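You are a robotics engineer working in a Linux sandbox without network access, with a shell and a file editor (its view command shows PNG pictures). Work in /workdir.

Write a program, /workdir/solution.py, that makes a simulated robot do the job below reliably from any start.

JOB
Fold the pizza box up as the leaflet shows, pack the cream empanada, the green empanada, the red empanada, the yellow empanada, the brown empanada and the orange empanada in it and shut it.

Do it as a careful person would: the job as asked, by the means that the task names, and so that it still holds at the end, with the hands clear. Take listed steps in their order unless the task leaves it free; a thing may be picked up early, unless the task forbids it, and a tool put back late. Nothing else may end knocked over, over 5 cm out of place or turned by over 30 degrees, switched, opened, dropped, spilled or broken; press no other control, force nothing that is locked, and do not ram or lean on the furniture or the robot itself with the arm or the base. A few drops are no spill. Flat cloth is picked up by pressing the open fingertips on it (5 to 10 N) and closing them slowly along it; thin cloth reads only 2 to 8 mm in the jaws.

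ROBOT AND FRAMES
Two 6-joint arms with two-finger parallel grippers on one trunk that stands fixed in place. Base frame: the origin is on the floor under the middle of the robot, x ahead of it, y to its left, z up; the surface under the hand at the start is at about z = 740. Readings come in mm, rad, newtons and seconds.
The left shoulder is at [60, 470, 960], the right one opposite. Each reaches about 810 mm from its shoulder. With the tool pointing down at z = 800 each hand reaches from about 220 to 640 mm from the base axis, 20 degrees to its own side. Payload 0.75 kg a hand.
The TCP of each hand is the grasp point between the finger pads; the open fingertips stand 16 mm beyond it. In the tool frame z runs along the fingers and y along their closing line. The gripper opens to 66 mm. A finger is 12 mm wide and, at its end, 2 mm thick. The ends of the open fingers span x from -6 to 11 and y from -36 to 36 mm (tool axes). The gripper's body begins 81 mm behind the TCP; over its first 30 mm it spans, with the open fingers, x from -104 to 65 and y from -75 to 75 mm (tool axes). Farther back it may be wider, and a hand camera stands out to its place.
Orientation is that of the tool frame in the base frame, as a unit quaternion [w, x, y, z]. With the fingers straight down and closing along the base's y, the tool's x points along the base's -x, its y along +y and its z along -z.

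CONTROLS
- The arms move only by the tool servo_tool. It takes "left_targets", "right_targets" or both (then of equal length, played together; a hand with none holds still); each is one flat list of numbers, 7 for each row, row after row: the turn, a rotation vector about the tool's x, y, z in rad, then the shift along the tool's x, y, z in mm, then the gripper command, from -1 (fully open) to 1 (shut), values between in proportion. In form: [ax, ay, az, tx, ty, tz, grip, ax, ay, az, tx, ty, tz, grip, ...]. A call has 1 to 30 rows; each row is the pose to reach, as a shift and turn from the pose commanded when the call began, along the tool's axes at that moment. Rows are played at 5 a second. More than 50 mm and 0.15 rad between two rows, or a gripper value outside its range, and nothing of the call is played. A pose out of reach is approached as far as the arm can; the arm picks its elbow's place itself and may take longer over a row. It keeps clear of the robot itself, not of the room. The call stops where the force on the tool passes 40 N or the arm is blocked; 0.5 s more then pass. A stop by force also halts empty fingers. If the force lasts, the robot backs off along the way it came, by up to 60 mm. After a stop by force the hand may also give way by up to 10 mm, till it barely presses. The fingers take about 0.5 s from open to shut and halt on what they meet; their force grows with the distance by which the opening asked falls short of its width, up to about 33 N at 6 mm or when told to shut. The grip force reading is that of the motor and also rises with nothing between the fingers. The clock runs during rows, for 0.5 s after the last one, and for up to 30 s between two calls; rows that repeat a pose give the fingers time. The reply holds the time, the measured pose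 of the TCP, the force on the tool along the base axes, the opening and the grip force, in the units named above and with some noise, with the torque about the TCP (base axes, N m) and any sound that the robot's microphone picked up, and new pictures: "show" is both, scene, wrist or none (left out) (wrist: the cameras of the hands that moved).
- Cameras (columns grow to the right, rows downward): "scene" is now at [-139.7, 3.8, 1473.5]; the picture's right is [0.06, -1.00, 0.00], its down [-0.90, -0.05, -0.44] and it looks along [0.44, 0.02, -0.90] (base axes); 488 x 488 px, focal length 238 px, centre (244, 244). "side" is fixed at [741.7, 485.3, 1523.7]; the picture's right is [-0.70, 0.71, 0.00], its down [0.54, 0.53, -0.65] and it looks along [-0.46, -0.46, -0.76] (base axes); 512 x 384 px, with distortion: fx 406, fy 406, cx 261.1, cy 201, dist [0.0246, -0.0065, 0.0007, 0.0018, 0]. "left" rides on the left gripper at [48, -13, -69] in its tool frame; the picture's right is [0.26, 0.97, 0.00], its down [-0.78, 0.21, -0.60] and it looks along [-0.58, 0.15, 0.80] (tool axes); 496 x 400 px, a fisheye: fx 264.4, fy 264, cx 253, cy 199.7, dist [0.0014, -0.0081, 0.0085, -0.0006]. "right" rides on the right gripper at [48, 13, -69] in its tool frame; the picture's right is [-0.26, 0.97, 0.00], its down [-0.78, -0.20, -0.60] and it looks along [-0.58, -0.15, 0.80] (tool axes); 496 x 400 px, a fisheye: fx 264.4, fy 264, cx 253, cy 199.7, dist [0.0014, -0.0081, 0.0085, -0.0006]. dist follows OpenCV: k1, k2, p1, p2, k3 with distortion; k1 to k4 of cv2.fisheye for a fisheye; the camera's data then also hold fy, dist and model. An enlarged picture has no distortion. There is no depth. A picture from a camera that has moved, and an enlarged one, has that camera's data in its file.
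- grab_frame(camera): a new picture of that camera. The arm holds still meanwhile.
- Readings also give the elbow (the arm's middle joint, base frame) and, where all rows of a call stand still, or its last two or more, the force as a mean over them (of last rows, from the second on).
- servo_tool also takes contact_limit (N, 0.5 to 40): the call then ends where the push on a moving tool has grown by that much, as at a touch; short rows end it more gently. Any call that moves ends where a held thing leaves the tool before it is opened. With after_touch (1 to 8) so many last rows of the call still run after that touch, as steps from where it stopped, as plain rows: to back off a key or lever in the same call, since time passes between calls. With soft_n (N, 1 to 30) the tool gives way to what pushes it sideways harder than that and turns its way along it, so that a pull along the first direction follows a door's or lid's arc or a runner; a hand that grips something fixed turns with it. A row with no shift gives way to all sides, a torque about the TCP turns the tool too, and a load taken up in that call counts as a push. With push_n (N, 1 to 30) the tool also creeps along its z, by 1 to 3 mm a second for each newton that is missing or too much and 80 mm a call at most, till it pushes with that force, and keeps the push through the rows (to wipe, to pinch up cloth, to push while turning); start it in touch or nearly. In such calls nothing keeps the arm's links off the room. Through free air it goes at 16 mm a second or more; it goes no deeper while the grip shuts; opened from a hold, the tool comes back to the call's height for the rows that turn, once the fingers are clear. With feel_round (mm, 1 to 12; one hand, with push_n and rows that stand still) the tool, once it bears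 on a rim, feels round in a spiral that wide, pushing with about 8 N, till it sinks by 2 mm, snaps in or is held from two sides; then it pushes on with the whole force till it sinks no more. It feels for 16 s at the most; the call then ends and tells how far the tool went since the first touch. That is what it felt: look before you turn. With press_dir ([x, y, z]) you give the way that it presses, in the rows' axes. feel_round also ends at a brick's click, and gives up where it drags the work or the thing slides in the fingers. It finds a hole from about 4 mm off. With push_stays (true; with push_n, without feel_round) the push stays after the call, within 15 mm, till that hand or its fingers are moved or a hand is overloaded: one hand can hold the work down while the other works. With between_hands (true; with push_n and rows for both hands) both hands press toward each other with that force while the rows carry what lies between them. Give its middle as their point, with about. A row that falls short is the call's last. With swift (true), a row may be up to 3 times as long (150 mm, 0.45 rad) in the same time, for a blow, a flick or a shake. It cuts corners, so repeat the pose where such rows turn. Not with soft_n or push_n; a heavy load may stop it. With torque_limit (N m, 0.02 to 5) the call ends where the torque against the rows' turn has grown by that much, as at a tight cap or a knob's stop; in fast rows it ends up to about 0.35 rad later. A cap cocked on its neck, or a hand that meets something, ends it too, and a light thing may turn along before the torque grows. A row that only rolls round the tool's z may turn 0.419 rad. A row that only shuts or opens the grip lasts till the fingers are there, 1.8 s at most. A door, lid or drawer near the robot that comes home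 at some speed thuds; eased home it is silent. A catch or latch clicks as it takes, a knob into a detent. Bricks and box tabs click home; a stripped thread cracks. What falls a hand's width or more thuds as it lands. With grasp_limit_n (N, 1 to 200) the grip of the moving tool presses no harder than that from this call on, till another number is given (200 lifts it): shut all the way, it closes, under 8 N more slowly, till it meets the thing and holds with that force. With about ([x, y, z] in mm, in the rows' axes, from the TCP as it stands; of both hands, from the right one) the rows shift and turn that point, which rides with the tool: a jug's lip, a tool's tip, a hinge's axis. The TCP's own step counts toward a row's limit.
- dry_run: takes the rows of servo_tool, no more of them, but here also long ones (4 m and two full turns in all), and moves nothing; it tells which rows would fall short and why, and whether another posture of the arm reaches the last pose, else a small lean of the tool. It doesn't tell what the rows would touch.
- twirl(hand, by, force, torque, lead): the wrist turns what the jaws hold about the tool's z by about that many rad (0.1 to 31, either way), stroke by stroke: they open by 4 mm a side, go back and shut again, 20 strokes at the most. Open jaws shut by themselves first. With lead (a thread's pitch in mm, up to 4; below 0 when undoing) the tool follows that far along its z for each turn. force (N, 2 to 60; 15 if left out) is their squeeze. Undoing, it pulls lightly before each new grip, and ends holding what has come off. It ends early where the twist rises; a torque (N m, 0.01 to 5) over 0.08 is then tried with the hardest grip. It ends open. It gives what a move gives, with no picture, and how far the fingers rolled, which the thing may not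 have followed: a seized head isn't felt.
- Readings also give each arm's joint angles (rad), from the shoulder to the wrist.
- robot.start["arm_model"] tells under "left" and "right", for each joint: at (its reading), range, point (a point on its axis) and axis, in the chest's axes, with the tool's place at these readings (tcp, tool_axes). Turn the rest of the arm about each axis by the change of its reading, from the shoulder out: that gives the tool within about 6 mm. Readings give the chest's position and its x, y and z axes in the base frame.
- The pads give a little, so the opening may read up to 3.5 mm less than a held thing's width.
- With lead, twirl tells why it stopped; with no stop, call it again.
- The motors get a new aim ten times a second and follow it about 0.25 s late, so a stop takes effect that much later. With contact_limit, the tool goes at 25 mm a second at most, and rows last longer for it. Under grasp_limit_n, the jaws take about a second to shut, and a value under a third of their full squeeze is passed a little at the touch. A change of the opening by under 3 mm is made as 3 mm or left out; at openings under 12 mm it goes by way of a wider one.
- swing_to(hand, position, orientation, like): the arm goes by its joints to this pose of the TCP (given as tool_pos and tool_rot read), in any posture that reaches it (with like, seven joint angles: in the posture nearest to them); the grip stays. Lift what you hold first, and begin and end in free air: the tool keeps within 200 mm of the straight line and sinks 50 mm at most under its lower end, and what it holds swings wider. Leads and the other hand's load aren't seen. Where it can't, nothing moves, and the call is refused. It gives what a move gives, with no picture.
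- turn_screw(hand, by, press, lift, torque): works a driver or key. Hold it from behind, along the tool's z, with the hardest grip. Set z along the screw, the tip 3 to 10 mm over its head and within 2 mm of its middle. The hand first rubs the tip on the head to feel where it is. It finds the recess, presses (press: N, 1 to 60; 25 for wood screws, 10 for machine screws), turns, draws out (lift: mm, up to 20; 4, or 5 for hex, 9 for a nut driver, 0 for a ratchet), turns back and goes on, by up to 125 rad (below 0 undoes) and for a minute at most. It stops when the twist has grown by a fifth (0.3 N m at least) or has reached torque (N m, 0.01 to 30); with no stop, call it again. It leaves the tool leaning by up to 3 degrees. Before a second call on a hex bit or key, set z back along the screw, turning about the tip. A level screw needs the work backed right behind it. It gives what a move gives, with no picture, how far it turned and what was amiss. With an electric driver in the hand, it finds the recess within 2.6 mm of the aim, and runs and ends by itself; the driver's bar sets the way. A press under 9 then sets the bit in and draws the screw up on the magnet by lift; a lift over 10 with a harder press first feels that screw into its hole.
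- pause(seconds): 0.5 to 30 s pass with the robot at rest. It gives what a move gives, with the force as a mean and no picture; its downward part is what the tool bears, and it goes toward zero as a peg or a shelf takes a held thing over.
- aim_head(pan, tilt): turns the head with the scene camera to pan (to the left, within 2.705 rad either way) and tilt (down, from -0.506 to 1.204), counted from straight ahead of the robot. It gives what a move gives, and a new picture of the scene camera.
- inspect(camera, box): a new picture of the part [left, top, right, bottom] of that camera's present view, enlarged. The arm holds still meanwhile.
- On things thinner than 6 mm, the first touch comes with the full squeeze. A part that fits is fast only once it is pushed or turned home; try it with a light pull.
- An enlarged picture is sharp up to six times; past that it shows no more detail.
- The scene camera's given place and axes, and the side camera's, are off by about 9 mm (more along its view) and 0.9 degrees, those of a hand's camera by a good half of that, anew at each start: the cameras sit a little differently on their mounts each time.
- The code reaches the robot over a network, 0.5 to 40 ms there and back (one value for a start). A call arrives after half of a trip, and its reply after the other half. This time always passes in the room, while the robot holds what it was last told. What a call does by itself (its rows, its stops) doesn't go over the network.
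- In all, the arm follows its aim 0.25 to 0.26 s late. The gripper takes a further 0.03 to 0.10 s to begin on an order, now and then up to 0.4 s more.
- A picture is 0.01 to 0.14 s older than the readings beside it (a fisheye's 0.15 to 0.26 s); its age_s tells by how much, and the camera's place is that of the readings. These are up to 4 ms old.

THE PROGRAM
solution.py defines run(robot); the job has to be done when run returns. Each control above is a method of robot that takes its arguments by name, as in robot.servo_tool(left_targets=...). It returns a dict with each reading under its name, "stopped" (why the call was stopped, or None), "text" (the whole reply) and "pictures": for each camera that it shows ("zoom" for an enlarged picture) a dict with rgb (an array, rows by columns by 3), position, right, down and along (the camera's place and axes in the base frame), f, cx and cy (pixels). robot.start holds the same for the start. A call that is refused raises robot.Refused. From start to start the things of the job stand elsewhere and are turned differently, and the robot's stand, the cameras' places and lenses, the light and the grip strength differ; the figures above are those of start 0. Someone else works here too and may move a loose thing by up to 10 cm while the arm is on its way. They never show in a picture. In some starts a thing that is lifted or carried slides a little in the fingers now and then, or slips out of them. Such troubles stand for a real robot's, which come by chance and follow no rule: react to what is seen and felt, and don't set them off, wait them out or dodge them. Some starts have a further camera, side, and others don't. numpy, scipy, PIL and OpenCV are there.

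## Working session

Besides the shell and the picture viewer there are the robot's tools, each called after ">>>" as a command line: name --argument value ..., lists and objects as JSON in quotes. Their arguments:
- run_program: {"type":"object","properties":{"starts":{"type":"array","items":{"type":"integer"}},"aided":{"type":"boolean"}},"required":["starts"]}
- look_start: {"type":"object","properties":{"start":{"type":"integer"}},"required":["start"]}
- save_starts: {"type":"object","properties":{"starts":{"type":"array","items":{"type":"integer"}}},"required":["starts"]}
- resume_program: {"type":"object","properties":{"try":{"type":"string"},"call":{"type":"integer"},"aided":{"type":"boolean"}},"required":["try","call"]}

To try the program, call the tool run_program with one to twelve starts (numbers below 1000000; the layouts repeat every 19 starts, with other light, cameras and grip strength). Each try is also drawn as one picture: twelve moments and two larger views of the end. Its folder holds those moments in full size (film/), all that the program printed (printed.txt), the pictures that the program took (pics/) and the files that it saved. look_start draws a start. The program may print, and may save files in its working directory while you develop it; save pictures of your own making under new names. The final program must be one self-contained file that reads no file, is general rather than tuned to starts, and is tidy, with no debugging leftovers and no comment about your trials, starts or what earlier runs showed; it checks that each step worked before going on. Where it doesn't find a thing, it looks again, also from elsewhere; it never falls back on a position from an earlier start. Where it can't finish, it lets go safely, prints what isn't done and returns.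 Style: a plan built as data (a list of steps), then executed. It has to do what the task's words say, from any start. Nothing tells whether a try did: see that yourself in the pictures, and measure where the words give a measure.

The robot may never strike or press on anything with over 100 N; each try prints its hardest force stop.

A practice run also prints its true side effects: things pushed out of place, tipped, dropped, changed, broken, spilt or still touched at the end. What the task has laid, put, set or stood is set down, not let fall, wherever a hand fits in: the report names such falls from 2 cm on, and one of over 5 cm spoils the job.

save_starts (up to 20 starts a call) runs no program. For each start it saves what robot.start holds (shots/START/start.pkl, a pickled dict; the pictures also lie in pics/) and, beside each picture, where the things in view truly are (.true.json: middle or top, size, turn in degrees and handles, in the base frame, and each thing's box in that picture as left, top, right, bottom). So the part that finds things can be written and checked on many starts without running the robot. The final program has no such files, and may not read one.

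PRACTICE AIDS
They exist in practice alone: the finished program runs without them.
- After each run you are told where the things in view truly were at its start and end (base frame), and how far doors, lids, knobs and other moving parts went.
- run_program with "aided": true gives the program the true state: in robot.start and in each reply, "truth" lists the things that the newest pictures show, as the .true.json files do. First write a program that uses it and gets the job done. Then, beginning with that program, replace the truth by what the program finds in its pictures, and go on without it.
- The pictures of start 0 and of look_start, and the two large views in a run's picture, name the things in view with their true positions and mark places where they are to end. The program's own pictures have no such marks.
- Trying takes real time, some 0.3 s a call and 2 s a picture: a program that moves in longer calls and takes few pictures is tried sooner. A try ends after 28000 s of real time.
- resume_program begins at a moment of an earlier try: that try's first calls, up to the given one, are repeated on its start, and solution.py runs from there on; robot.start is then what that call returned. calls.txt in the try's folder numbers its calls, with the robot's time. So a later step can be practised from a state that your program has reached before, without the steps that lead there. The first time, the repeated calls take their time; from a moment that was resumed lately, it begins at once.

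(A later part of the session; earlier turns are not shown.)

View /workdir/tmp/m.png

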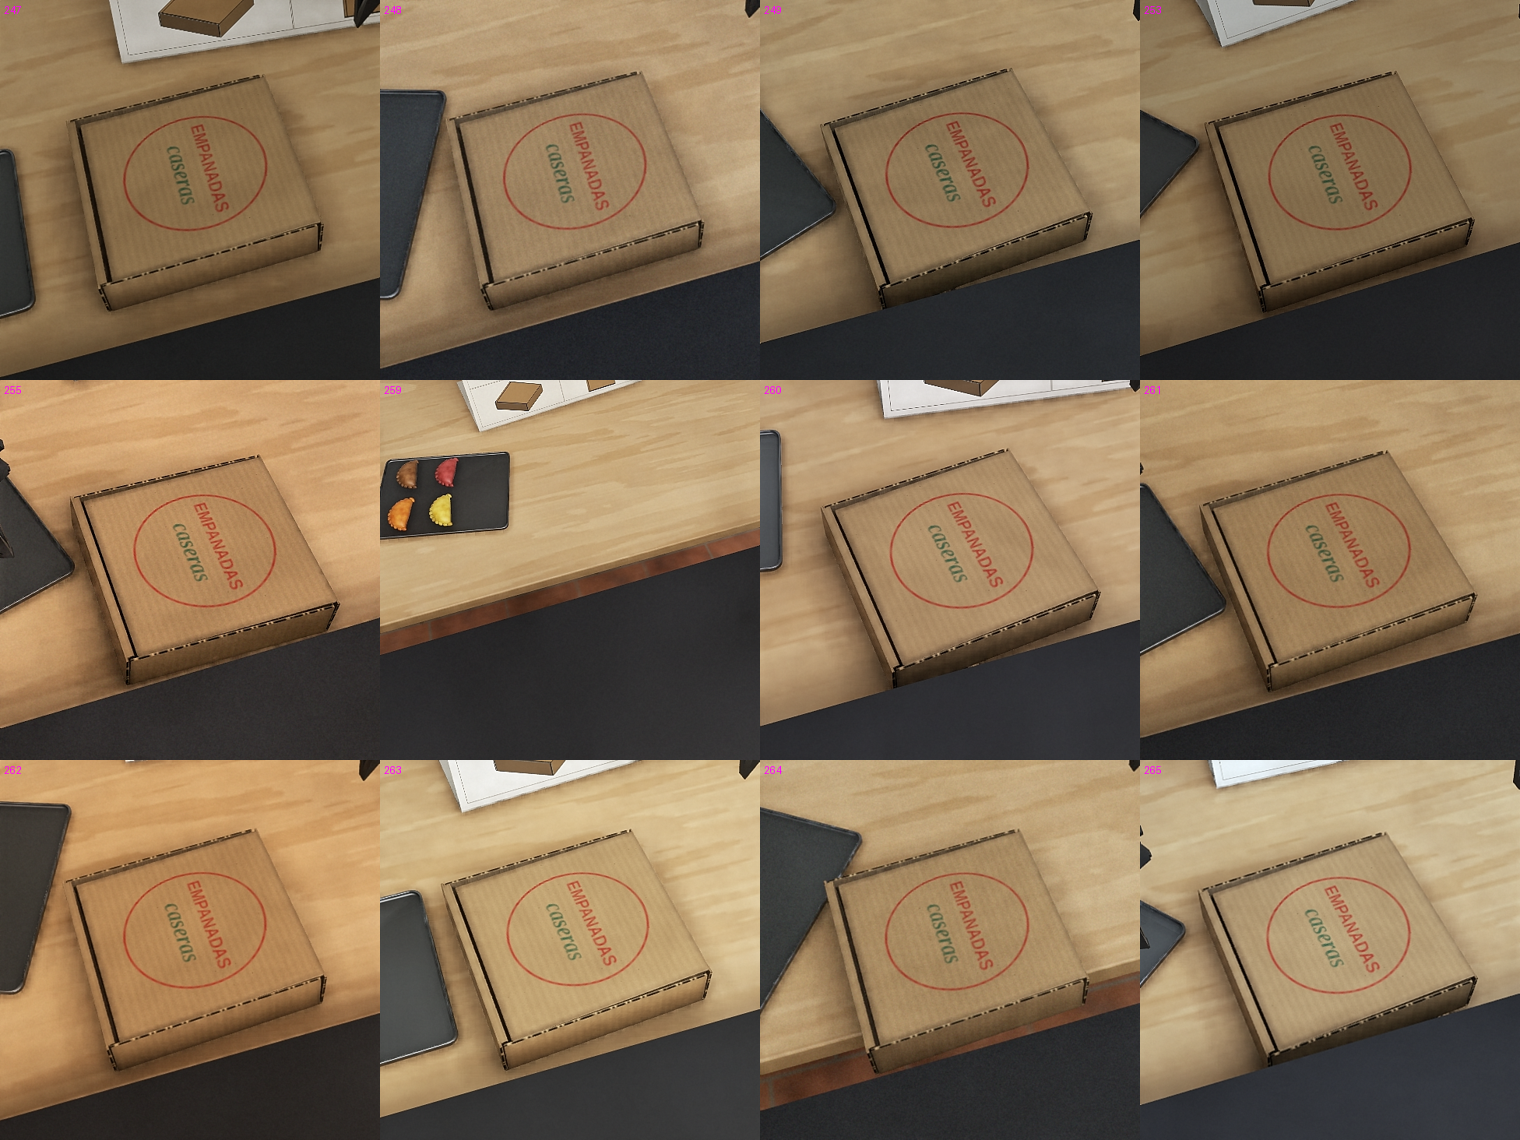

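View /workdir/runs/168_start259/film.png

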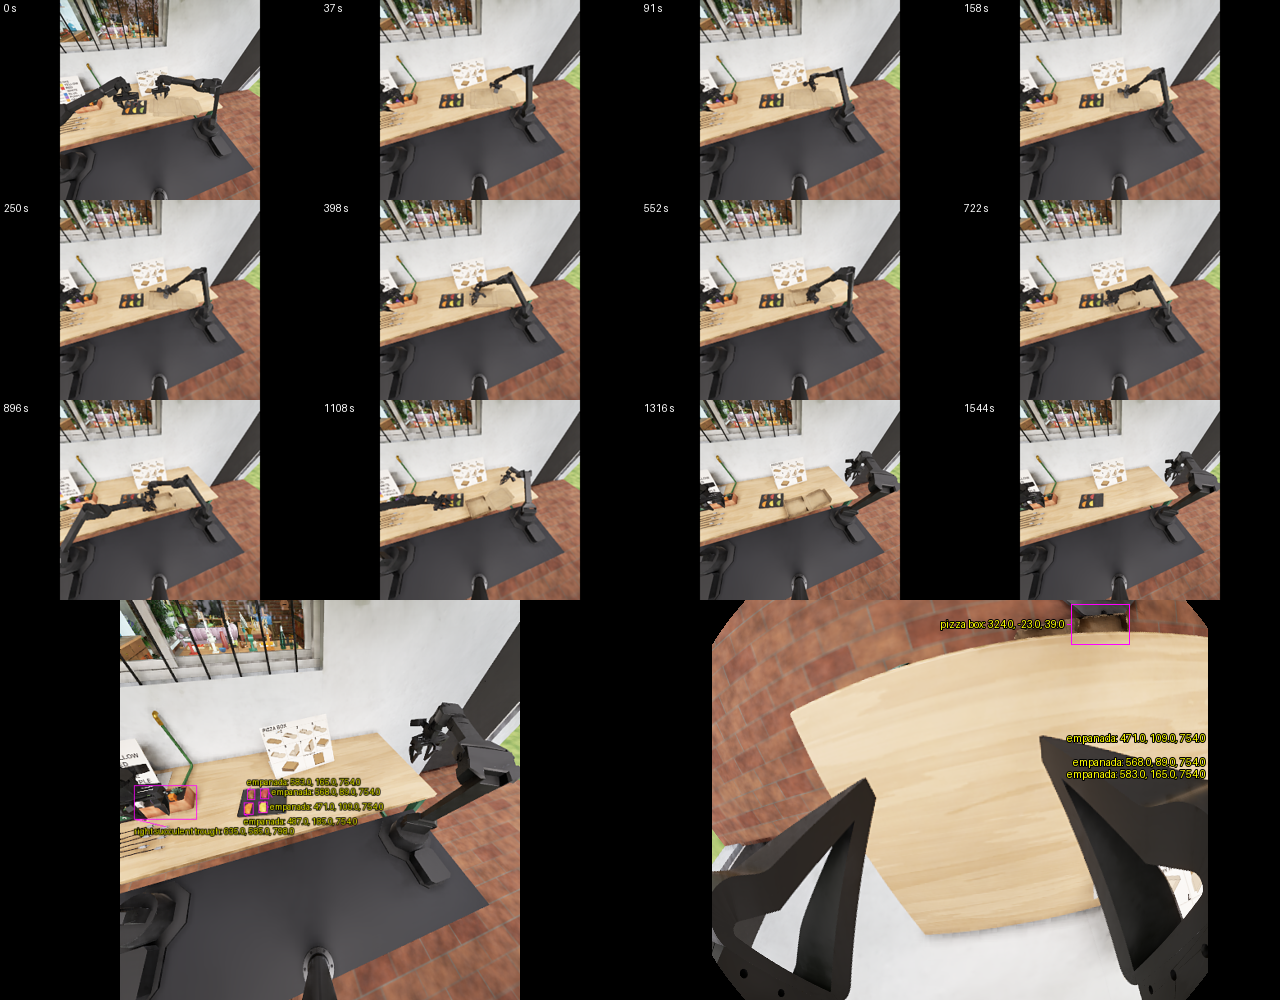

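```bash
cd /workdir; cat dev/m.py | head -40; ls runs/168_start259/pics/*.png | sed 's/.*\///' | sort -n | tail -90 | tr '\n' ' '; wc -l src/*; cat src/g_plan.py
```

```text
#!/usr/bin/env python3
"""m.py RUN [cols] name name ... -> tmp/m.png montage"""
import sys,glob,os,numpy as np
from PIL import Image,ImageDraw
a=sys.argv[1:]
run=sorted(glob.glob(f'/workdir/runs/{a[0]}*'))[-1] if a[0]!='last' else sorted(glob.glob('/workdir/runs/*'))[-1]
cols=int(a[1]); S=int(a[2]); fs=[]
allp=sorted(glob.glob(f'{run}/pics/*.png'),key=lambda f:int(os.path.basename(f).split('_')[0]))
mine=dict(reversed(list(zip(allp[::-1],open(run+'/pics.txt').read().split()[::-1])))) if os.path.exists(run+'/pics.txt') else {}
for n in a[3:]:
    if mine and n.replace('-','').isdigit(): lo,hi=int(n.split('-')[0]),int(n.split('-')[-1]); fs+=[f for f in mine if lo<=int(mine[f].split('_')[0])<=hi]; continue
    if ':' in n:
        k,lo,hi=n.split(':'); fs+=[f for f in allp if k in os.path.basename(f)][int(lo) if lo else None:int(hi) if hi else None]; continue
    fs+=sorted(glob.glob(f'{run}/pics/{n}*.png')) or sorted(glob.glob(f'{run}/{n}'))
rows=(len(fs)+cols-1)//cols
M=Image.new('RGB',(cols*S,rows*S))
for i,f in enumerate(fs):
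    im=Image.open(f).convert('RGB'); k=S/max(im.size); im=im.resize((int(im.width*k),int(im.height*k)),Image.LANCZOS)
    ImageDraw.Draw(im).text((3,3),mine.get(f,os.path.basename(f)[:-4]),fill=(255,0,255))
    M.paste(im,((i%cols)*S,(i//cols)*S))
M.save('/workdir/tmp/m.png'); print(run,len(fs))
717_left.png 739_zoom.png 741_right.png 744_zoom.png 746_right.png 753_zoom.png 756_zoom.png 758_right.png 767_zoom.png 769_right.png 772_zoom.png 774_right.png 777_right.png 790_zoom.png 793_right.png 796_zoom.png 798_right.png 806_zoom.png 810_zoom.png 812_right.png 820_zoom.png 822_right.png 824_zoom.png 826_right.png 829_right.png 843_zoom.png 845_right.png 848_zoom.png 850_right.png 858_zoom.png 860_right.png 863_zoom.png 865_right.png 873_zoom.png 876_zoom.png 878_right.png 886_zoom.png 891_zoom.png 892_scene.png 893_zoom.png 894_zoom.png 895_zoom.png 900_left.png 909_left.png 916_zoom.png 917_zoom.png 922_right.png 933_right.png 940_zoom.png 941_zoom.png 942_zoom.png 943_zoom.png 949_right.png 962_zoom.png 963_zoom.png 964_zoom.png 965_zoom.png 970_right.png 981_right.png 982_zoom.png 989_zoom.png 990_zoom.png 991_zoom.png 992_zoom.png 993_zoom.png 994_zoom.png 995_zoom.png 999_right.png 1002_zoom.png 1003_zoom.png 1004_zoom.png 1005_zoom.png 1006_zoom.png 1007_zoom.png 1008_zoom.png 1009_zoom.png 1010_zoom.png 1011_zoom.png 1012_zoom.png 1013_zoom.png 1014_zoom.png 1015_zoom.png 1016_zoom.png 1017_zoom.png 1018_zoom.png 1019_zoom.png 1020_zoom.png 1021_zoom.png 1023_zoom.png 1024_zoom.png    354 src/a_arm.py
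   280 src/b_see.py
   308 src/c_box.py
   307 src/d_fold.py
   468 src/e_lock.py
   266 src/f_pack.py
    81 src/g_plan.py
  2064 total


# ---------------------------------------------------------------- the plan

Step = collections.namedtuple('Step', 'name need act arguments', defaults=[()])


def side_steps(side, end, beyond, nearest):
    """The long crease is too stiff to start from flat, so the side is first lifted by a raised ear."""
    ear, corner, edge = (vec(*FLAPS[f'{side} {part}'][2]) for part in (f'{end} ear', 'corner', 'side'))
    out = np.sign(edge) * (1, 0)
    need = Need([corner + beyond * out, edge + beyond * out], clear=[(-out[0] * u, v) for u, v in ((120, 215), (135, 160), (147, -200), (147, -340))],
                firm=[corner + 9 * out, edge + 9 * out, ear * (1, 1.07)], nearest=nearest)
    at_ear = need._replace(right=[*need.right, ear + (0, 22)]) if end == 'front' else need
    return [Step(f'lift the {side} {end} ear', at_ear, fold, (f'{side} {end} ear', 12)),
            Step(f'start the {side} side', need, fold, (f'{side} corner', 9)),
            Step(f'raise the {side} side', need, fold, (f'{side} side', 82, 165))]


def wing_steps(side, e, wrist):
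    flat = Need([(e * 180, v) for v in (-315, -275)], clear=[(-e * 128, v) for v in (100, -100, -350)], firm=[(e * 100, -295)],
                nearest=350 + 110 * e)
    return [Step(f'bend the {side} wing up', Need([(e * 160, -310), wrist]), bend, (f'{side} wing', 28, 112)),
            Step(f'fold the {side} wing in', flat, fold, (f'{side} wing', 87, 180))]


PLAN = [
    Step('find the blank', None, survey),
    Step('draw the blank clear of the sheet', None, free_blank),
    Step('make room beside the sheet', None, nudge_sheet),
    *side_steps('far', 'back', 9, 440),
    *side_steps('near', 'front', 19, 240),
    Step('turn the near front ear in', Need([(-148, 65)], nearest=270), turn_in, (Ear, 'near front ear', 62)),
    Step('turn the near back ear in', Need([(-148, -65)], nearest=290), turn_in, (Ear, 'near back ear', 56)),
    Step('turn the far back ear in', Need([(148, -65)]), turn_in, (Ear, 'far back ear', 56)),
    Step('turn the far front ear in', Need([(148, 65)]), turn_in, (Ear, 'far front ear', 62)),
    Step('crease the inner wall', Need([(-20, 218), (20, 218), (140, -30)], [(-20, 205), (20, 205), (0, 170)]), crease_inner),
    Step('fold the inner wall up', Need([(-20, 218), (20, 218)]), fold, ('inner', 62, 135)),
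    Step('raise the front wall', Need([(70, 10), (-70, 10)], [(-20, 195), (20, 195), (0, 150)]), raise_front),
    Step('roll the front wall over', Need([(130, 70), (-70, 0)], AT_FRONT, firm=[(-72, 105), (-72, 0)]), roll_over),
    Step('tuck the far back ear in', Need([(135, -86), (-50, -86)]), turn_in, (Tuck, 'far back ear', 84)),
    Step('tuck the near back ear in', Need([(-110, -86), (70, -86)]), turn_in, (Tuck, 'near back ear', 84)),
    Step('bend the back wall up', Need([(-60, -140), (70, -140), (-100, -330)], AT_FRONT + [(-10, 10)]), tip_tray),
    Step('raise the back wall', None, raise_back),
    *wing_steps('far', 1, (215, -465)),
    *wing_steps('near', -1, (-190, -400)),
    Step('fold the flap in', Need([*AT_LID, (0, -490)]), bend, ('flap', 46, 118)),
    Step('slide the box to the sheet', Need([(-90, -60), (-90, 60), (70, -60), *AT_LID], AT_FRONT + [(0, -44)], stretch=.25), Box.search),
    *(Step(f'pack the {colour} empanada', None, pack, (colour,)) for colour in COLOURS),
    Step('count the empanadas', None, count),
    Step('shut the lid', None, shut),
    Step('slide the sheet back', None, return_sheet),
]
TRIES = 6


def run(robot):
    rig = Rig(robot)
    box = Box(rig)
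    for number, step in enumerate(PLAN):
        for attempt in range(TRIES):
            try:
                begin(box, step, attempt)  # DEV
                if attempt and box.table:
                    box.search()
                if step.need:
                    arrange(box, [later.need for later in PLAN[number:] if later.need])
                step.act(box, *step.arguments)
                break
            except (Stuck, robot.Refused) as trouble:
                reason = trouble
                log('TROUBLE', trouble)  # DEV
                for arm in rig.arms[::-1]:
                    arm.withdraw()
        else:
            print(f'Stopped, because {reason}. Not done: ' + '; '.join(step.name for step in PLAN[number:]) + '.')
            break
    for arm in rig.arms:
        with contextlib.suppress(Stuck, robot.Refused):
            arm.park()
    finish(box)  # DEV
```

```bash
cd /workdir; cat src/c_box.py
```

```text
# ---------------------------------------------------------------- the box as it is known

FRONT, MIDDLE, BACK = vec(0, 106.6, 0), vec(0, -90, 0), vec(0, -106.6, -CARD / 2)
SIDES = 'far side', 'near side'


class Head:
    """The scene camera, kept on the work."""

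    def __init__(self, rig):
        self.rig, self.Q, self.shift = rig, np.eye(3), np.zeros(3)
        rig.call('aim_head', pan=-.3, tilt=.9)
        self.whole()

    def whole(self):
        self.picture = self.rig.call('grab_frame', camera='scene')['pictures']['scene']
        return View(self.picture, self.shift, self.Q)

    def zoom(self, place, radius):
        view = View(self.picture, self.shift, self.Q)
        half = radius * self.picture['f'] / ((place - view.p) @ view.R[:, 2])
        at = np.clip(view.pixels(place), half, len(view.rgb) - half)
        reply = self.rig.call('inspect', camera='scene', box=[int(v) for v in (*at - half, *at + half)])
        return View(reply['pictures']['zoom'], self.shift, self.Q)

    def correct(self, sketch, site):
        """Puts the camera's place right, given where the blank that it saw truly lies."""
        Q = site.axes @ sketch.B.T
        self.Q, self.shift = Q @ self.Q, Q @ (self.shift - sketch.c) + site.origin


class Box:
    """Where the blank lies and how its creases stand. doubts holds the range of each crease that has to be measured anew."""

    def __init__(self, rig):
        self.rig, self.head, self.table = rig, Head(rig), None
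        self.site, self.angles, self.doubts = Site(vec(400, -280, TABLE + CARD)), dict.fromkeys(PANELS, 0), {}
        self.empanadas, self.fallen, self.first_places, self.vacant, self.sheet_places = {}, set(), [], [], []

    def site_for(self, arm):
        return Site(self.site.origin + arm.error[:3], self.site.axes, expr(arm.error[3:]))

    def fit(self, view, c, B, pivot, spread, count, **guess):
        """Fits the model to a picture, leaving out the panels whose angle is neither known nor guessed."""
        angles = {**self.angles, **guess}
        unknown = [name for name, (low, high) in self.doubts.items() if high - low > 24 and name not in guess]
        loose = {name: 2.5 for name, angle in angles.items() if angle > 5 and name not in unknown}
        return fit_blank(view, c, B, angles, pivot, spread, loose, unknown, count)

    def track(self, at=MIDDLE, radius=340, spread=(14, 14, .5, .2, .2, 3.5)):
        """Follows the box with the scene camera; returns the sketch that fits, if one does."""
        place = self.site.world(at)
        known = self.head.zoom(place, radius), self.site.origin, self.site.axes
        sketch = self.fit(*known, place, spread, 2400)
        if sketch.match() < .48 and self.doubts:
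            sketch = self.fit(*known, place, spread, 2400, **self.best_angles(Sketch(*known, self.angles)))
        if sketch.match() < .48:
            return None
        self.site = Site(vec(*sketch.c[:2], TABLE + CARD), rz(bearing(sketch.B[:, 0])))
        return sketch

    def views(self, place, radii):
        """Ever wider views of a place by the scene camera, then one from above by each hand that gets there."""
        for radius in radii:
            yield self.head.zoom(place, radius)
        for arm in self.rig.arms:
            above = arm.above(Pose(place + (-90, 0, 250), DOWN, OPEN))
            if above.p[0] > PLATFORM_X and arm.ease([above])[0] > .12:
                arm.travel(above)
                view = arm.true_view()
                arm.park()
                yield view

    def search(self):
        """Takes the hands out of the way and looks for the box all over the table."""
        for arm in self.rig.arms:
            arm.park()
        place = self.site.world(MIDDLE)
        sketch, views = self.table and self.track(), self.views(place, (520, 420, 640))
        for turned in (60, 60, 120, 120, 120):
            view = not sketch and next(views, None)
            if view:
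                best = max((self.fit(view, place - rz(yaw) @ MIDDLE, rz(yaw), place, (90, 130, .1, .05, .05, 5), 6000)
                            for yaw in range(-turned, turned + 1, 12)), key=lambda fit: (fit.c[0] > PLATFORM_X, fit.merit()))
                self.site = Site(best.c, best.B)
                sketch = self.track() if self.table else self.track(spread=(8, 8, 12, .7, .7, 2))
        if not sketch:
            raise Stuck('the box is not to be seen')
        self.measure(sketch, keep_doubts=True)
        return sketch

    def look(self, arm, spread=(5, 5, 3, 1.3, 1.3, 1), least=.42):
        """Learns from this hand's camera how far its reading is off; returns the sketch that fits, if one does."""
        view, tip, (error, doubt) = arm.view(), arm.now().tip(), arm.likely_error()
        tilt, spread = expr(error[3:]), np.hypot(spread, np.r_[doubt[:3], np.degrees(doubt[3:])])
        sketch = self.fit(view, tip + tilt @ (self.site.origin + error[:3] - tip), tilt @ self.site.axes, tip, spread, int(200 * spread.max()))
        if sketch.match() < least:
            return None
        arm.note_error(np.r_[tip - self.site.world((tip - sketch.c) @ sketch.B), logr(sketch.B @ self.site.axes.T)])
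        return sketch

    def best_angles(self, *sketches):
        """The angles of the doubtful creases that fit these pictures best, found crease by crease with a few rivals kept."""
        rivals, names = [(0, {})], [name for name in PANELS if name in self.doubts]
        for i, name in enumerate(names):
            tried, peaks = np.arange(self.doubts[name][0], self.doubts[name][1] + 1, 2), []
            for _, found in rivals:
                merits = vec(*(sum(Sketch(k.view, k.c, k.B, {**k.angles, **found, name: angle}, names[i + 1:]).merit() for k in sketches)
                               for angle in tried))
                for angle, merit in zip(tried, merits):
                    near = np.abs(tried - angle) < 7
                    if merit == merits[near].max():
                        peaks.append((merit, {**found, name: np.average(tried[near], weights=np.exp(merits[near] - merit))}))
            rivals = [peak for peak in sorted(peaks, key=first)[-3:] if peak[0] > max(map(first, peaks)) - 6]
        return rivals[-1][1]

    def measure(self, *sketches, keep_doubts=False):
        self.angles.update(self.best_angles(*sketches))
        self.doubts = self.doubts if keep_doubts else {}
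        self.rig.overhead = TABLE + max(150, self.outline()[:, 2].max() + 75)

    def glance(self, at, radius):
        """Measures the doubtful creases with the scene camera alone, while the hands stay at their work."""
        sketch = self.track(at, radius)
        if not sketch:
            raise Stuck('the box is not where it was')
        self.measure(sketch, keep_doubts=True)
        return self.angles

    def doubt(self, name, down, up):
        self.doubts[name] = (self.angles[name] - down, self.angles[name] + up)

    def outline(self):
        return folded_pieces(panel_frames(self.angles))[0][::4]

    def sight(self, arm, at, R, posture=None, high=170):
        """Finds the box from above a place on it, with the tool turned as it will work there; returns that hand's site."""
        for back, higher in ((50, 0), (60, 10), (100, 40)):
            place = vec(*at, high + higher) + R[:, 0] * (1, 1, 0) * back
            arm.travel(self.site_for(arm).pose(place, R, OPEN), posture)
            far = self.track(vec(0, np.clip(at[1], -240, 30), 0), 240)
            near = self.look(arm, (8, 8, 4, 1.5, 1.5, 1.5), .42 if far else .54)
            if near:
                self.measure(*filter(None, (far, near)))
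                return self.site_for(arm)
            if not far:
                break
        raise Stuck('the box is not where it was')


def survey(box):
    """Finds the flat blank, sets the scene camera right by it and by the right hand's view of it, and maps the table."""
    arm, sketch = box.rig.right, box.search()
    box.rig.left.find_mount()
    ray = sketch.c - sketch.view.p
    box.site.origin = sketch.c + ray * (TABLE + CARD - sketch.c[2]) / ray[2]
    box.head.correct(sketch, box.site)
    box.sight(arm, MIDDLE[:2], DOWN)
    shift = arm.error[:3] * (1, 1, 0)
    box.site.origin, box.head.shift = box.site.origin + shift, box.head.shift + shift
    arm.causes[6:9] -= shift
    arm.park()
    box.table = Table(box.head.whole(), box.site.origin)


# ---------------------------------------------------------------- sliding the box to where a step has room and reach

# Places on the blank: to which the right hand must get, where the left one works, into which the work shoves the card,
# and under which there must be table. stretch is what each mm of the left arm's stretching counts, and nearest is how
# close to its shoulder the right hand can work.
Need = collections.namedtuple('Need', 'right left clear firm stretch nearest', defaults=[(), (), (), .08, 240])


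def placed(places, points):
    """Where these points of the blank lie for each of its places (x, y, turn)."""
    (x, y, yaw), (u, v) = places.T[..., None], np.array(points, float).T[:2]
    return np.stack([x + u * cosd(yaw) - v * sind(yaw), y + u * sind(yaw) + v * cosd(yaw)], -1)


def strain(box, places, need, spare=0):
    """How badly each place suits the hands, in mm of room or reach that are lacking."""
    tips = placed(places, need.right)
    reach = norm(tips - box.rig.right.points[0][:2])
    lacks = [16 - box.table.room(tips, True), 226 - tips[..., 0], reach - 565, need.nearest - reach]
    lacks += [-box.table.room(placed(places, need.clear), True)] if need.clear else []
    lacks += [4 - box.table.room(placed(places, need.firm))] if need.firm else []
    total = sum(np.maximum(lack.max(1) + spare, 0) for lack in lacks)
    if need.left:
        tips = placed(places, need.left)
        reach = norm(placed(places, need.left + vec(0, 160)) - box.rig.left.points[0][:2]).max(1)
        lacks = [spare - box.table.room(tips, True).min(1), (reach - 500) * need.stretch, (reach - 545) / 6, np.abs(places[:, 2]) - 12 + spare / 2,
                 PLATFORM_X + spare - placed(places, need.left + vec(-78, 120))[..., 0].min(1)]
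        total += np.maximum(lacks, 0).sum(0)
    return total


def crowding(box, places, spare=0):
    """How far, in each place, the box would run into other things or the robot's platform, or hang over the table's edge."""
    outline = box.outline()
    rim = placed(places, outline)
    lacks = [3 - box.table.room(rim, True), (PLATFORM_X + 5 - rim[..., 0]) - 999 * (outline[:, 2] < 15),
             50 - box.table.room(placed(places, [(0, 0), (0, -200)]))]
    return sum(np.maximum(lack.max(1) + spare, 0) for lack in lacks)


def detour(box, to):
    """The place by way of which the box gets to another one with the least scraping."""
    here, yaw = box.site.origin[:2], bearing(box.site.axes[:, 0])

    def scraping(via):
        places = np.c_[np.r_[np.linspace(here, via, 10), np.linspace(via, to, 10)], [yaw] * 20]
        return norm(np.diff(places, axis=0)) @ (1 + (crowding(box, places[1:], 16) / 10) ** 2)
    return min((here + to) / 2 + grid(*[np.linspace(-.7, .7, 9)] * 2, 0)[..., :2].reshape(-1, 2) * norm(to - here), key=scraping)


def drag(box, to, press=14):
    """Presses on the card and slides it, unturned, till its origin is at this place."""
    arm = box.rig.right
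    shoulder = arm.points[0][:2]

    def awkward(at):
        ends = box.site.world(at)[:2] + [(0, 0), to - box.site.origin[:2]]
        return np.abs(norm(ends - shoulder) - 390).max() + 3 * max(290 - ends[:, 0].min(), 0)
    start = min((vec(u, v, 0) for u in (0, -35, 35) for v in (-50, 0, 30)), key=awkward)
    site = box.sight(arm, start[:2], DOWN)
    middle, end = (start + box.site.local(vec(*at, TABLE + CARD)) for at in (detour(box, to), to))
    arm.go(site.pose(start + Z * 20, DOWN, 10), free=True)
    down = Z * site.local(arm.touch(site.pose(start + Z * 8, DOWN, 10)).tip())[2]
    arm.go(*(site.pose(at + down, DOWN, 10, force=(unit(b - a + Z / 99) * .36 - Z) * press) for a, b in ((start, middle), (middle, end)) for at in (a, b)),
           site.pose(end + down, DOWN, 10), site.pose(end + Z * 20, DOWN, 10), step=12)
    arm.go(site.pose(end + Z * 150, DOWN, 10), free=True)
    box.site = box.site.sub(end - start)
    if not box.track():
        box.search()


class Handle:
    """The right hand pinches a standing side wall, to turn the whole box about an axis as far as the end angle."""

    def __init__(self, box, walls, pivot, axis, end):
        self.box, self.arm, self.site, self.pivot, self.axis, choices = box, box.rig.right, box.site, pivot, axis, []
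        for self.wall, self.roll in itertools.product(walls, (90, -90)):
            poses = [self.pose(20, CARD, by) for by in np.linspace(0, end, 7)]
            ease, posture = self.arm.ease(poses)
            choices.append((ease - (not poses[0].clears_platform()), self.wall, self.roll, posture))
        _, self.wall, self.roll, posture = max(choices, key=first)
        _, (x, _), way, _ = PANELS[self.wall]
        self.site = box.sight(self.arm, (x - 20 * cosd(way), -30), rz(way + self.roll) @ DOWN, posture)

    def pose(self, up, w, by=0, push=0):
        (_, (x, _), way, _), angle, Q = PANELS[self.wall], self.box.angles[self.wall], turn(self.axis, by)
        at = vec(x, -30, 0) + rz(way) @ ry(-angle) @ X * up
        return self.site.pose(self.pivot + Q @ (at - self.pivot), Q @ rz(way) @ ry(87 - angle) @ rz(self.roll) @ DOWN, w,
                              force=Q @ Y * push, jaw=0 if w == CARD else w)

    def take(self):
        self.arm.go(self.pose(70, 36), self.pose(22, 30), free=True)
        self.arm.go(self.pose(22, CARD), rows=4)

    def swing(self, start, end, push=0):
        self.arm.go(*(self.pose(22, CARD, by, push) for by in np.linspace(start, end, 7)), turn_step=3)

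    def let_go(self, by):
        self.arm.go(*(self.pose(up, 30, by) for up in (22, 70)), rows=3, free=True)
        self.arm.go(Pose(self.box.site.world((0, 0, 170)), self.arm.goal.R, OPEN), free=True)


def swivel(box, wall, yaw):
    by = yaw - bearing(box.site.axes[:, 0])
    handle = Handle(box, [wall], 0 * Z, Z, by)
    handle.take()
    handle.swing(0, by)
    handle.let_go(by)
    box.site = box.site.sub((0, 0, 0), by)
    if not box.track():
        box.search()


def arrange(box, needs):
    """Brings the box to where the first of these needs is met, and as many as may be of those that follow."""
    walls = [name for name in SIDES if box.angles[name] > 55]
    spots = grid(np.arange(260, 580, 8), np.arange(-540, -30, 8), 0).reshape(-1, 3)
    for slack in range(9, 23, 2):
        here = vec(*box.site.origin[:2], bearing(box.site.axes[:, 0]))
        places = np.concatenate([spots + Z * yaw for yaw in (here[2], *(range(-24, 25, 4) if walls else ()))])
        way = norm((places - here)[:, :2]) / 120 + (places[:, 2] != here[2]) + np.abs(places[:, 2]) / 20
        later = sum(np.minimum(strain(box, places, need, 4), 30) * .05 * .7 ** i for i, need in enumerate(needs[1:4]))
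        lack = sum(weight * (strain(box, places, needs[0], spare) + crowding(box, places, spare)) for spare, weight in ((0, .7), (8, .2)))
        goal = places[(lack + way + later).argmin()]
        both = np.array([here, goal])
        now, then = strain(box, both, needs[0]) + crowding(box, both)
        if now < then + 3 or (norm(goal - here) < slack and goal[2] == here[2]):
            return
        if abs(goal[2] - here[2]) > 3:
            def trouble(wall):
                need = Need([(PANELS[wall][1][0] * 1.45, -30)])
                return norm((spots - here)[:, :2]) / 4 + sum(strain(box, spots + Z * yaw, need) + crowding(box, spots + Z * yaw)
                                                             for yaw in np.linspace(here[2], goal[2], 3))
            wall = min(walls, key=lambda name: trouble(name).min())
            goal[:2] = spots[trouble(wall).argmin(), :2]
            if norm((goal - here)[:2]) < 16:
                swivel(box, wall, goal[2])
                continue
        drag(box, goal[:2])
        if norm(box.site.origin[:2] - here[:2]) < 4:
            return
```

```bash
cd /workdir; python3 dev/m.py 168_start259 5 330 886_ 891_ 892_ 893_ 900_ 909_ 916_ 917_ 922_ 933_ 940_ 941_ 949_ 962_ 963_ 970_ 981_ 982_ 989_ 990_; cat src/f_pack.py
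```

```text
/workdir/runs/168_start259 20


# ---------------------------------------------------------------- packing

SLOTS = dict(zip(COLOURS, [vec(u, v, 0) for u, v in ((51, -49), (-51, -49), (0, -49), (51, 42), (0, 42), (-51, 42))]))
HAND_OVER = SLOTS['orange']
SOFT_GRIP, CARRY, NUDGE = 5.5, 70, 38
# the hand's lean along the empanada, its cant toward the crimp, its skew and its cant in the box, the plainest first
HOLDS = sorted(itertools.product((0, 10, 20, 30, 42), (0, 7), (0, 14, -14, 25, -25), (0, 8, -8)), key=lambda hold: np.abs(hold) @ (1, 2, 1, .8))
PLAIN_HOLDS = [hold for hold in HOLDS if hold[0] + 2 * hold[1] + abs(hold[2]) < 57]


def around(place, reach):
    return place + grid(*[np.arange(-reach, reach + 1, 4)] * 2, 0).reshape(-1, 3)


def find_all(box):
    whole = box.head.whole()
    middle = np.median([spot(whole, name, vec(470, 100), 250)[1] for name in COLOURS], 0)
    view = box.head.zoom(middle, 220)
    return {name: spot(view, name, middle, 150)[1] for name in COLOURS}


def touch_sheet(arm, place, R):
    """Sets the shut fingertips down on the sheet; returns where they rest."""
    arm.travel(ROOM.pose(place + Z * 110, R, 0))
    arm.go(ROOM.pose(place + Z * 25, R, 0), free=True)
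    return arm.touch(ROOM.pose(place + Z * 6, R, 0), 35).tip()


def free_blank(box):
    """If the sheet lies on the blank's end, the left hand holds it between the empanadas while the right one draws the blank out."""
    def covered():
        return -box.table.room(np.array([box.site.world((u, 207, 0)) for u in range(-96, 97, 12)]), True).min()
    arm, depth = box.rig.left, covered()
    if depth > 0:
        empanadas = np.array(list(find_all(box).values()))
        box.first_places = box.first_places or list(empanadas)
        place = max(around(empanadas.mean(0), 44), key=lambda at: min(norm(empanadas - at).min(), 44) + box.site.local(at)[1] / 10)
        R = rx(-12) @ DOWN
        arm.bear(ROOM.pose(touch_sheet(arm, place, R), R, 0, force=-5 * Z))
        drag(box, box.site.world((0, -depth - 35, 0))[:2], 30)
        arm.go(ROOM.pose(place + Z * 110, R, 0), free=True)
        box.search()
        box.table = Table(box.head.whole(), box.site.origin)
        if covered() > 0:
            raise Stuck('the sheet still lies on the blank')


def nudge_sheet(box):
    """If the sheet keeps the box at the end of the left arm's reach, the right hand pushes it a little way by its rim."""
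    arm = box.rig.right
    if box.table.room(grid((330, 380, 430), [-135], 0)).min() > 0:
        return
    box.first_places = box.first_places or list(find_all(box).values())
    home = np.mean(box.first_places, 0)
    line = vec(*home[:2], TABLE) - np.outer(range(0, 400, 3), Y)
    rim = line[np.argmax(box.table.room(line) > 0)]
    site = box.site_for(arm).sub(box.site.local(rim), -bearing(box.site.axes[:, 0]))
    push = -8
    for pushes_left in (3, 2, 1, 0):
        moved = np.mean(list(find_all(box).values()), 0) - home
        log('nudge', rim, push, moved)  # DEV
        if norm(moved) > NUDGE - 9 or not pushes_left:
            break
        push += NUDGE - norm(moved)
        arm.travel(site.pose((0, -16, 110), DOWN, 0))
        arm.go(site.pose((0, -16, 25), DOWN, 0), free=True)
        z = site.local(arm.touch(site.pose((0, -16, 10), DOWN, 0)).tip())[2]
        arm.go(*(site.pose((0, v, z), DOWN, 0, force=(0, 4, -3)) for v in (-16, push)), site.pose((0, push - 8, z + 20), DOWN, 0), step=4)
        arm.park()
    box.table = Table(box.head.whole(), box.site.origin)
    box.sheet_places = [find_sheet(box, home) - moved]


def find_sheet(box, near):
    """The middle of the dark grey sheet."""
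    for arm in box.rig.arms:
        arm.park()
    view, places = box.head.whole(), near + grid(*[np.arange(-240, 241, 4)] * 2, 0)
    grey = ((view.sample(view.tones, places) @ (1, 0, 1) < -.58) & (places[..., 0] > 265)).astype(np.uint8)
    for kind, size in ((cv2.MORPH_OPEN, 3), (cv2.MORPH_CLOSE, 7), (cv2.MORPH_OPEN, 3)):
        grey = cv2.morphologyEx(grey, kind, disc(size))
    for outline in cv2.findContours(grey, cv2.RETR_EXTERNAL, cv2.CHAIN_APPROX_SIMPLE)[0]:
        (column, row), size, _ = cv2.minAreaRect(outline * 4)
        if 170 < min(size) and max(size) < 310:
            return places[0, 0] + (row, column, 0)
    raise Stuck('the sheet is not to be seen')


def slide_sheet(box, middle, by):
    """The left hand presses on a free place near the sheet's middle and slides it."""
    arm, empanadas = box.rig.left, np.array(list(box.empanadas.values()))
    place = max(around(middle, 44), key=lambda at: min(norm(empanadas - at).min(), 60) - norm(at - middle) / 10)
    R = rz(bearing(place - arm.points[0])) @ ry(-22) @ DOWN
    start = touch_sheet(arm, place, R)
    arm.go(*(ROOM.pose(at, R, 0, force=(unit(by) * .45 - Z) * 14) for at in (start, start + by)), ROOM.pose(start + by, R, 0), step=8)
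    arm.go(ROOM.pose(start + by + Z * 110, R, 0), step=20, free=True)


def fetch_sheet(box, place):
    """Draws the sheet toward the left shoulder till this place on it is in easy reach."""
    middle = find_sheet(box, np.mean([place, *box.vacant], 0))
    toward = (box.rig.left.points[0] - place) * (1, 1, 0)
    by = unit(toward) * np.clip(norm(toward) - 600, 30, 100)
    box.sheet_places += [middle, middle + by]
    slide_sheet(box, middle, by)
    box.empanadas, box.vacant = {name: at + by * on_sheet(box, at) for name, at in box.empanadas.items()}, [at + by for at in box.vacant]


def return_sheet(box):
    """Slides a sheet that was moved for the work back to about where it lay."""
    for tries_left in (2, 1, 0) if box.sheet_places else ():
        middle = find_sheet(box, (box.sheet_places[0] + box.sheet_places[-1]) / 2)
        back = box.sheet_places[0] - middle
        log('sheet', middle, box.sheet_places, RIG.truth.get('baking sheet', {}).get('centre'), RIG.truth.get('baking sheet', {}).get('yaw'))  # DEV
        if norm(back) < 30:
            return
        if not tries_left:
            raise Stuck('the sheet does not slide back')
        slide_sheet(box, middle, back - 8 * unit(back))


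def on_sheet(box, place):
    return bool(box.site.local(place)[1] > FRONT[1])


def find(box, colour):
    """Where an empanada lies, the way of its straight edge and the fingers' room beside it."""
    for arm in box.rig.arms:
        arm.park()
    box.empanadas = box.empanadas or find_all(box)
    near = box.empanadas[colour]
    for view, within, least in zip(box.views(near, (200, 200, 360)), (24, 130, 300, 200, 200), (.28, .35, .36, .36, .36)):
        score, place, way = spot(view, colour, near, within)
        log('find', colour, within, '%.2f' % score, place, way, nearest(place))  # DEV
        if score > least:
            box.empanadas[colour] = place
            return place, way, finger_room(box, view, colour, way)
    raise Stuck(f'the {colour} empanada is not to be seen')


def finger_room(box, view, colour, way):
    """How far to either side of an empanada's middle the fingertips best come down, clear of it and of its neighbours."""
    place, reach = box.empanadas[colour], np.arange(23, 32)
    others = [spot(view, name, at, 20)[1:] for name, at in box.empanadas.items() if name != colour and norm(at - place) < 110]
    sides = []
    for e in (-1, 1):
        tips = place + grid((-9, 0, 9), e * reach, 0) @ rz(way).T
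        sides.append(e * reach[np.min([reach - 17, *(-half_moon(tips - at, its).max(0) for at, its in others)], 0).argmax()])
    return sides


def plan_carry(box, place, way, slot, holds, turned=90):
    """The hand, its posture and its turns at the empanada, halfway and at the slot that make the easiest carry; None if there is none."""
    for least, (lean, cant, skew, cant_there) in itertools.product((.14, .06), holds):
        choices = []
        for arm, flip, flop in itertools.product(box.rig.arms, (0, 180), (0, 180)):
            at_slot = rz(turned + flop) @ rx(cant_there) @ ry(-min(lean, 30)) @ DOWN
            start = ROOM.pose(place, rz(way + skew) @ rx(-cant) @ rz(flip) @ ry(-lean) @ DOWN, OPEN)
            end = box.site.pose(slot, at_slot, OPEN)
            if start.clears_platform() and end.clears_platform():
                ease, posture = arm.ease([start, *(start.blend(end, t).moved(Z * CARRY) for t in (0, .33, .67, 1)), end])
                merit = min(ease, .4 - norm(logr(start.R.T @ end.R)) / 50)
                choices.append((merit, arm, posture, start.R, start.blend(end, .5).R, at_slot, slot))
        if choices and max(map(first, choices)) > least:
            return max(choices, key=first)[1:]
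    return None


def plans(box, colour, place, way):
    """Carries to the empanada's slot, to the last slot for the other hand to go on from, and to a free place on the sheet near the right arm."""
    for holds, slot in itertools.product((PLAIN_HOLDS, HOLDS), (SLOTS[colour], HAND_OVER)):
        if slot is SLOTS[colour] or on_sheet(box, place):
            yield plan_carry(box, place, way, slot, holds)
    shoulder = box.site.local(box.rig.right.points[0])
    slot = min((box.site.local(at) * (1, 1, 0) + Z for at in [place, *box.vacant]), key=lambda at: norm(at - shoulder))
    yield plan_carry(box, place, way, slot, HOLDS, bearing(slot - shoulder))


class Carry:
    """One hand takes an empanada with a light grip and sets it down at another place."""

    def __init__(self, box, colour, plan):
        self.box, self.colour, self.grasp = box, colour, None
        self.arm, self.posture, self.at_pick, self.halfway, self.at_slot, self.slot = plan

    def pick_up(self, way, sides):
        """Finds the empanada with the hand's own camera, feels for the surface beside it and lifts it."""
        box, arm, R = self.box, self.arm, self.at_pick
        place, w, behind = box.empanadas[self.colour], sides[1] - sides[0], -45 * R[:, 2] * (1, 1, 0)
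        arm.travel(ROOM.pose(place + behind + Z * 110, R, OPEN), self.posture)
        site = arm.site()
        for _ in range(3):
            arm.go(site.pose(place + behind + Z * (50 if on_sheet(box, place) else 64), R, OPEN), free=True)
            view, expected = arm.true_view(), place
            score, place, seen = spot(view, self.colour, place, 26, range(way - 20, way + 21, 5))
            log('near', self.colour, arm.name, '%.2f' % score, place, seen, nearest(place), 'lean %.0f' % np.degrees(np.arccos(min(-R[2, 2], 1))), self.slot)  # DEV
            if score < .2:
                raise Stuck(f'the {self.colour} empanada is not where it was')
            if norm(place - expected) < 13:
                break
        R, place = rz((seen - way) / 2) @ R, place + rz(way) @ Y * np.mean(sides)
        arm.go(*(site.pose(place + Z * z, R, w) for z in (48, 22, 4)), step=12, free=True)
        rest = arm.touch(site.pose(place, R, w), 15)
        rise = min(site.local(rest.tip(finger))[2] for finger in (1, -1)) - TABLE - 5
        length = rz(way) @ X
        rest = rest.moved(length * np.clip(rise * (view.p - place) @ length / (view.p - place)[2], -8, 8) + Z * (2 - 12 * abs(R[2, 1])))
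        self.grasp = Pose(rest.p, rest.R, 36, jaw=0)
        arm.go(rest, rows=2)
        arm.go(self.grasp, self.grasp, rows=5, jaw_step=OPEN, grasp_limit_n=SOFT_GRIP)
        log('   grasp', site.local(arm.now().tip()), 'w%.1f g%.1f' % (arm.now().w, arm.grip()))  # DEV
        self.move(self.grasp.moved(Z * CARRY), step=14)

    def move(self, *way, **options):
        """Carries the empanada on, or back to where it lay if the arm is stopped."""
        arm = self.arm
        stopped = arm.now().w > 20 and arm.go(*way, slips=0, **options)
        lost = arm.now().w < 20 or 'held thing' in self.box.rig.last['text']
        if stopped and not lost:
            above = self.grasp.moved(Z * CARRY)
            arm.go(arm.goal.moved(Z * (above.p - arm.goal.p)), above, self.grasp, step=12, slips=0)
        self.box.empanadas[self.colour] = vec(*arm.now().tip()[:2], TABLE + 10)
        if stopped or lost:
            self.box.fallen.add(self.colour)
            raise Stuck(f'the {self.colour} empanada ' + ('has slipped' if lost else 'cannot be carried that way'))

    def over_slot(self, z, w=0):
        return self.box.site_for(self.arm).pose(self.slot + Z * z, self.at_slot, w or 36, jaw=w)

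    def set_down(self):
        box, arm = self.box, self.arm
        self.move(Pose((arm.goal.p + self.over_slot(CARRY).p) / 2, self.halfway, 36, jaw=0), self.over_slot(CARRY), step=24, free=True)
        if not box.look(arm, (8, 8, 3, 1, 1, 1), .4) and box.track(spread=(50, 50, .5, .2, .2, 6)):
            self.move(self.over_slot(CARRY), step=24, free=True)
            box.look(arm, (8, 8, 3, 1, 1, 1), .4)
        self.move(self.over_slot(CARRY - 15), self.over_slot(25), step=14, free=True)
        self.move(self.over_slot(5), step=7)
        log('   set', box.site_for(arm).local(arm.now().tip()), 'w%.1f g%.1f' % (arm.now().w, arm.grip()), arm.force())  # DEV
        arm.go(*(self.over_slot(z, arm.now().w + 11) for z in (5, 30, 110)), rows=3, free=True)
        box.fallen.discard(self.colour)


def pack(box, colour):
    for _ in range(5):
        place, way, sides = find(box, colour)
        box.search()
        if norm((box.site.local(place) - SLOTS[colour])[:2]) < 16 and colour not in box.fallen:
            return
        plan = next(filter(None, plans(box, colour, place, way)), None)
        if plan:
            carry = Carry(box, colour, plan)
            carry.pick_up(way, sides)
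            box.vacant += [place] * on_sheet(box, place)
            carry.set_down()
        elif on_sheet(box, place) and len(box.sheet_places) < 4:
            fetch_sheet(box, place)
        else:
            raise Stuck(f'the {colour} empanada is out of reach')
    raise Stuck(f'the {colour} empanada does not stay in its place')


def count(box):
    """Packs again whatever has not stayed in the box."""
    for colour in COLOURS:
        pack(box, colour)
```

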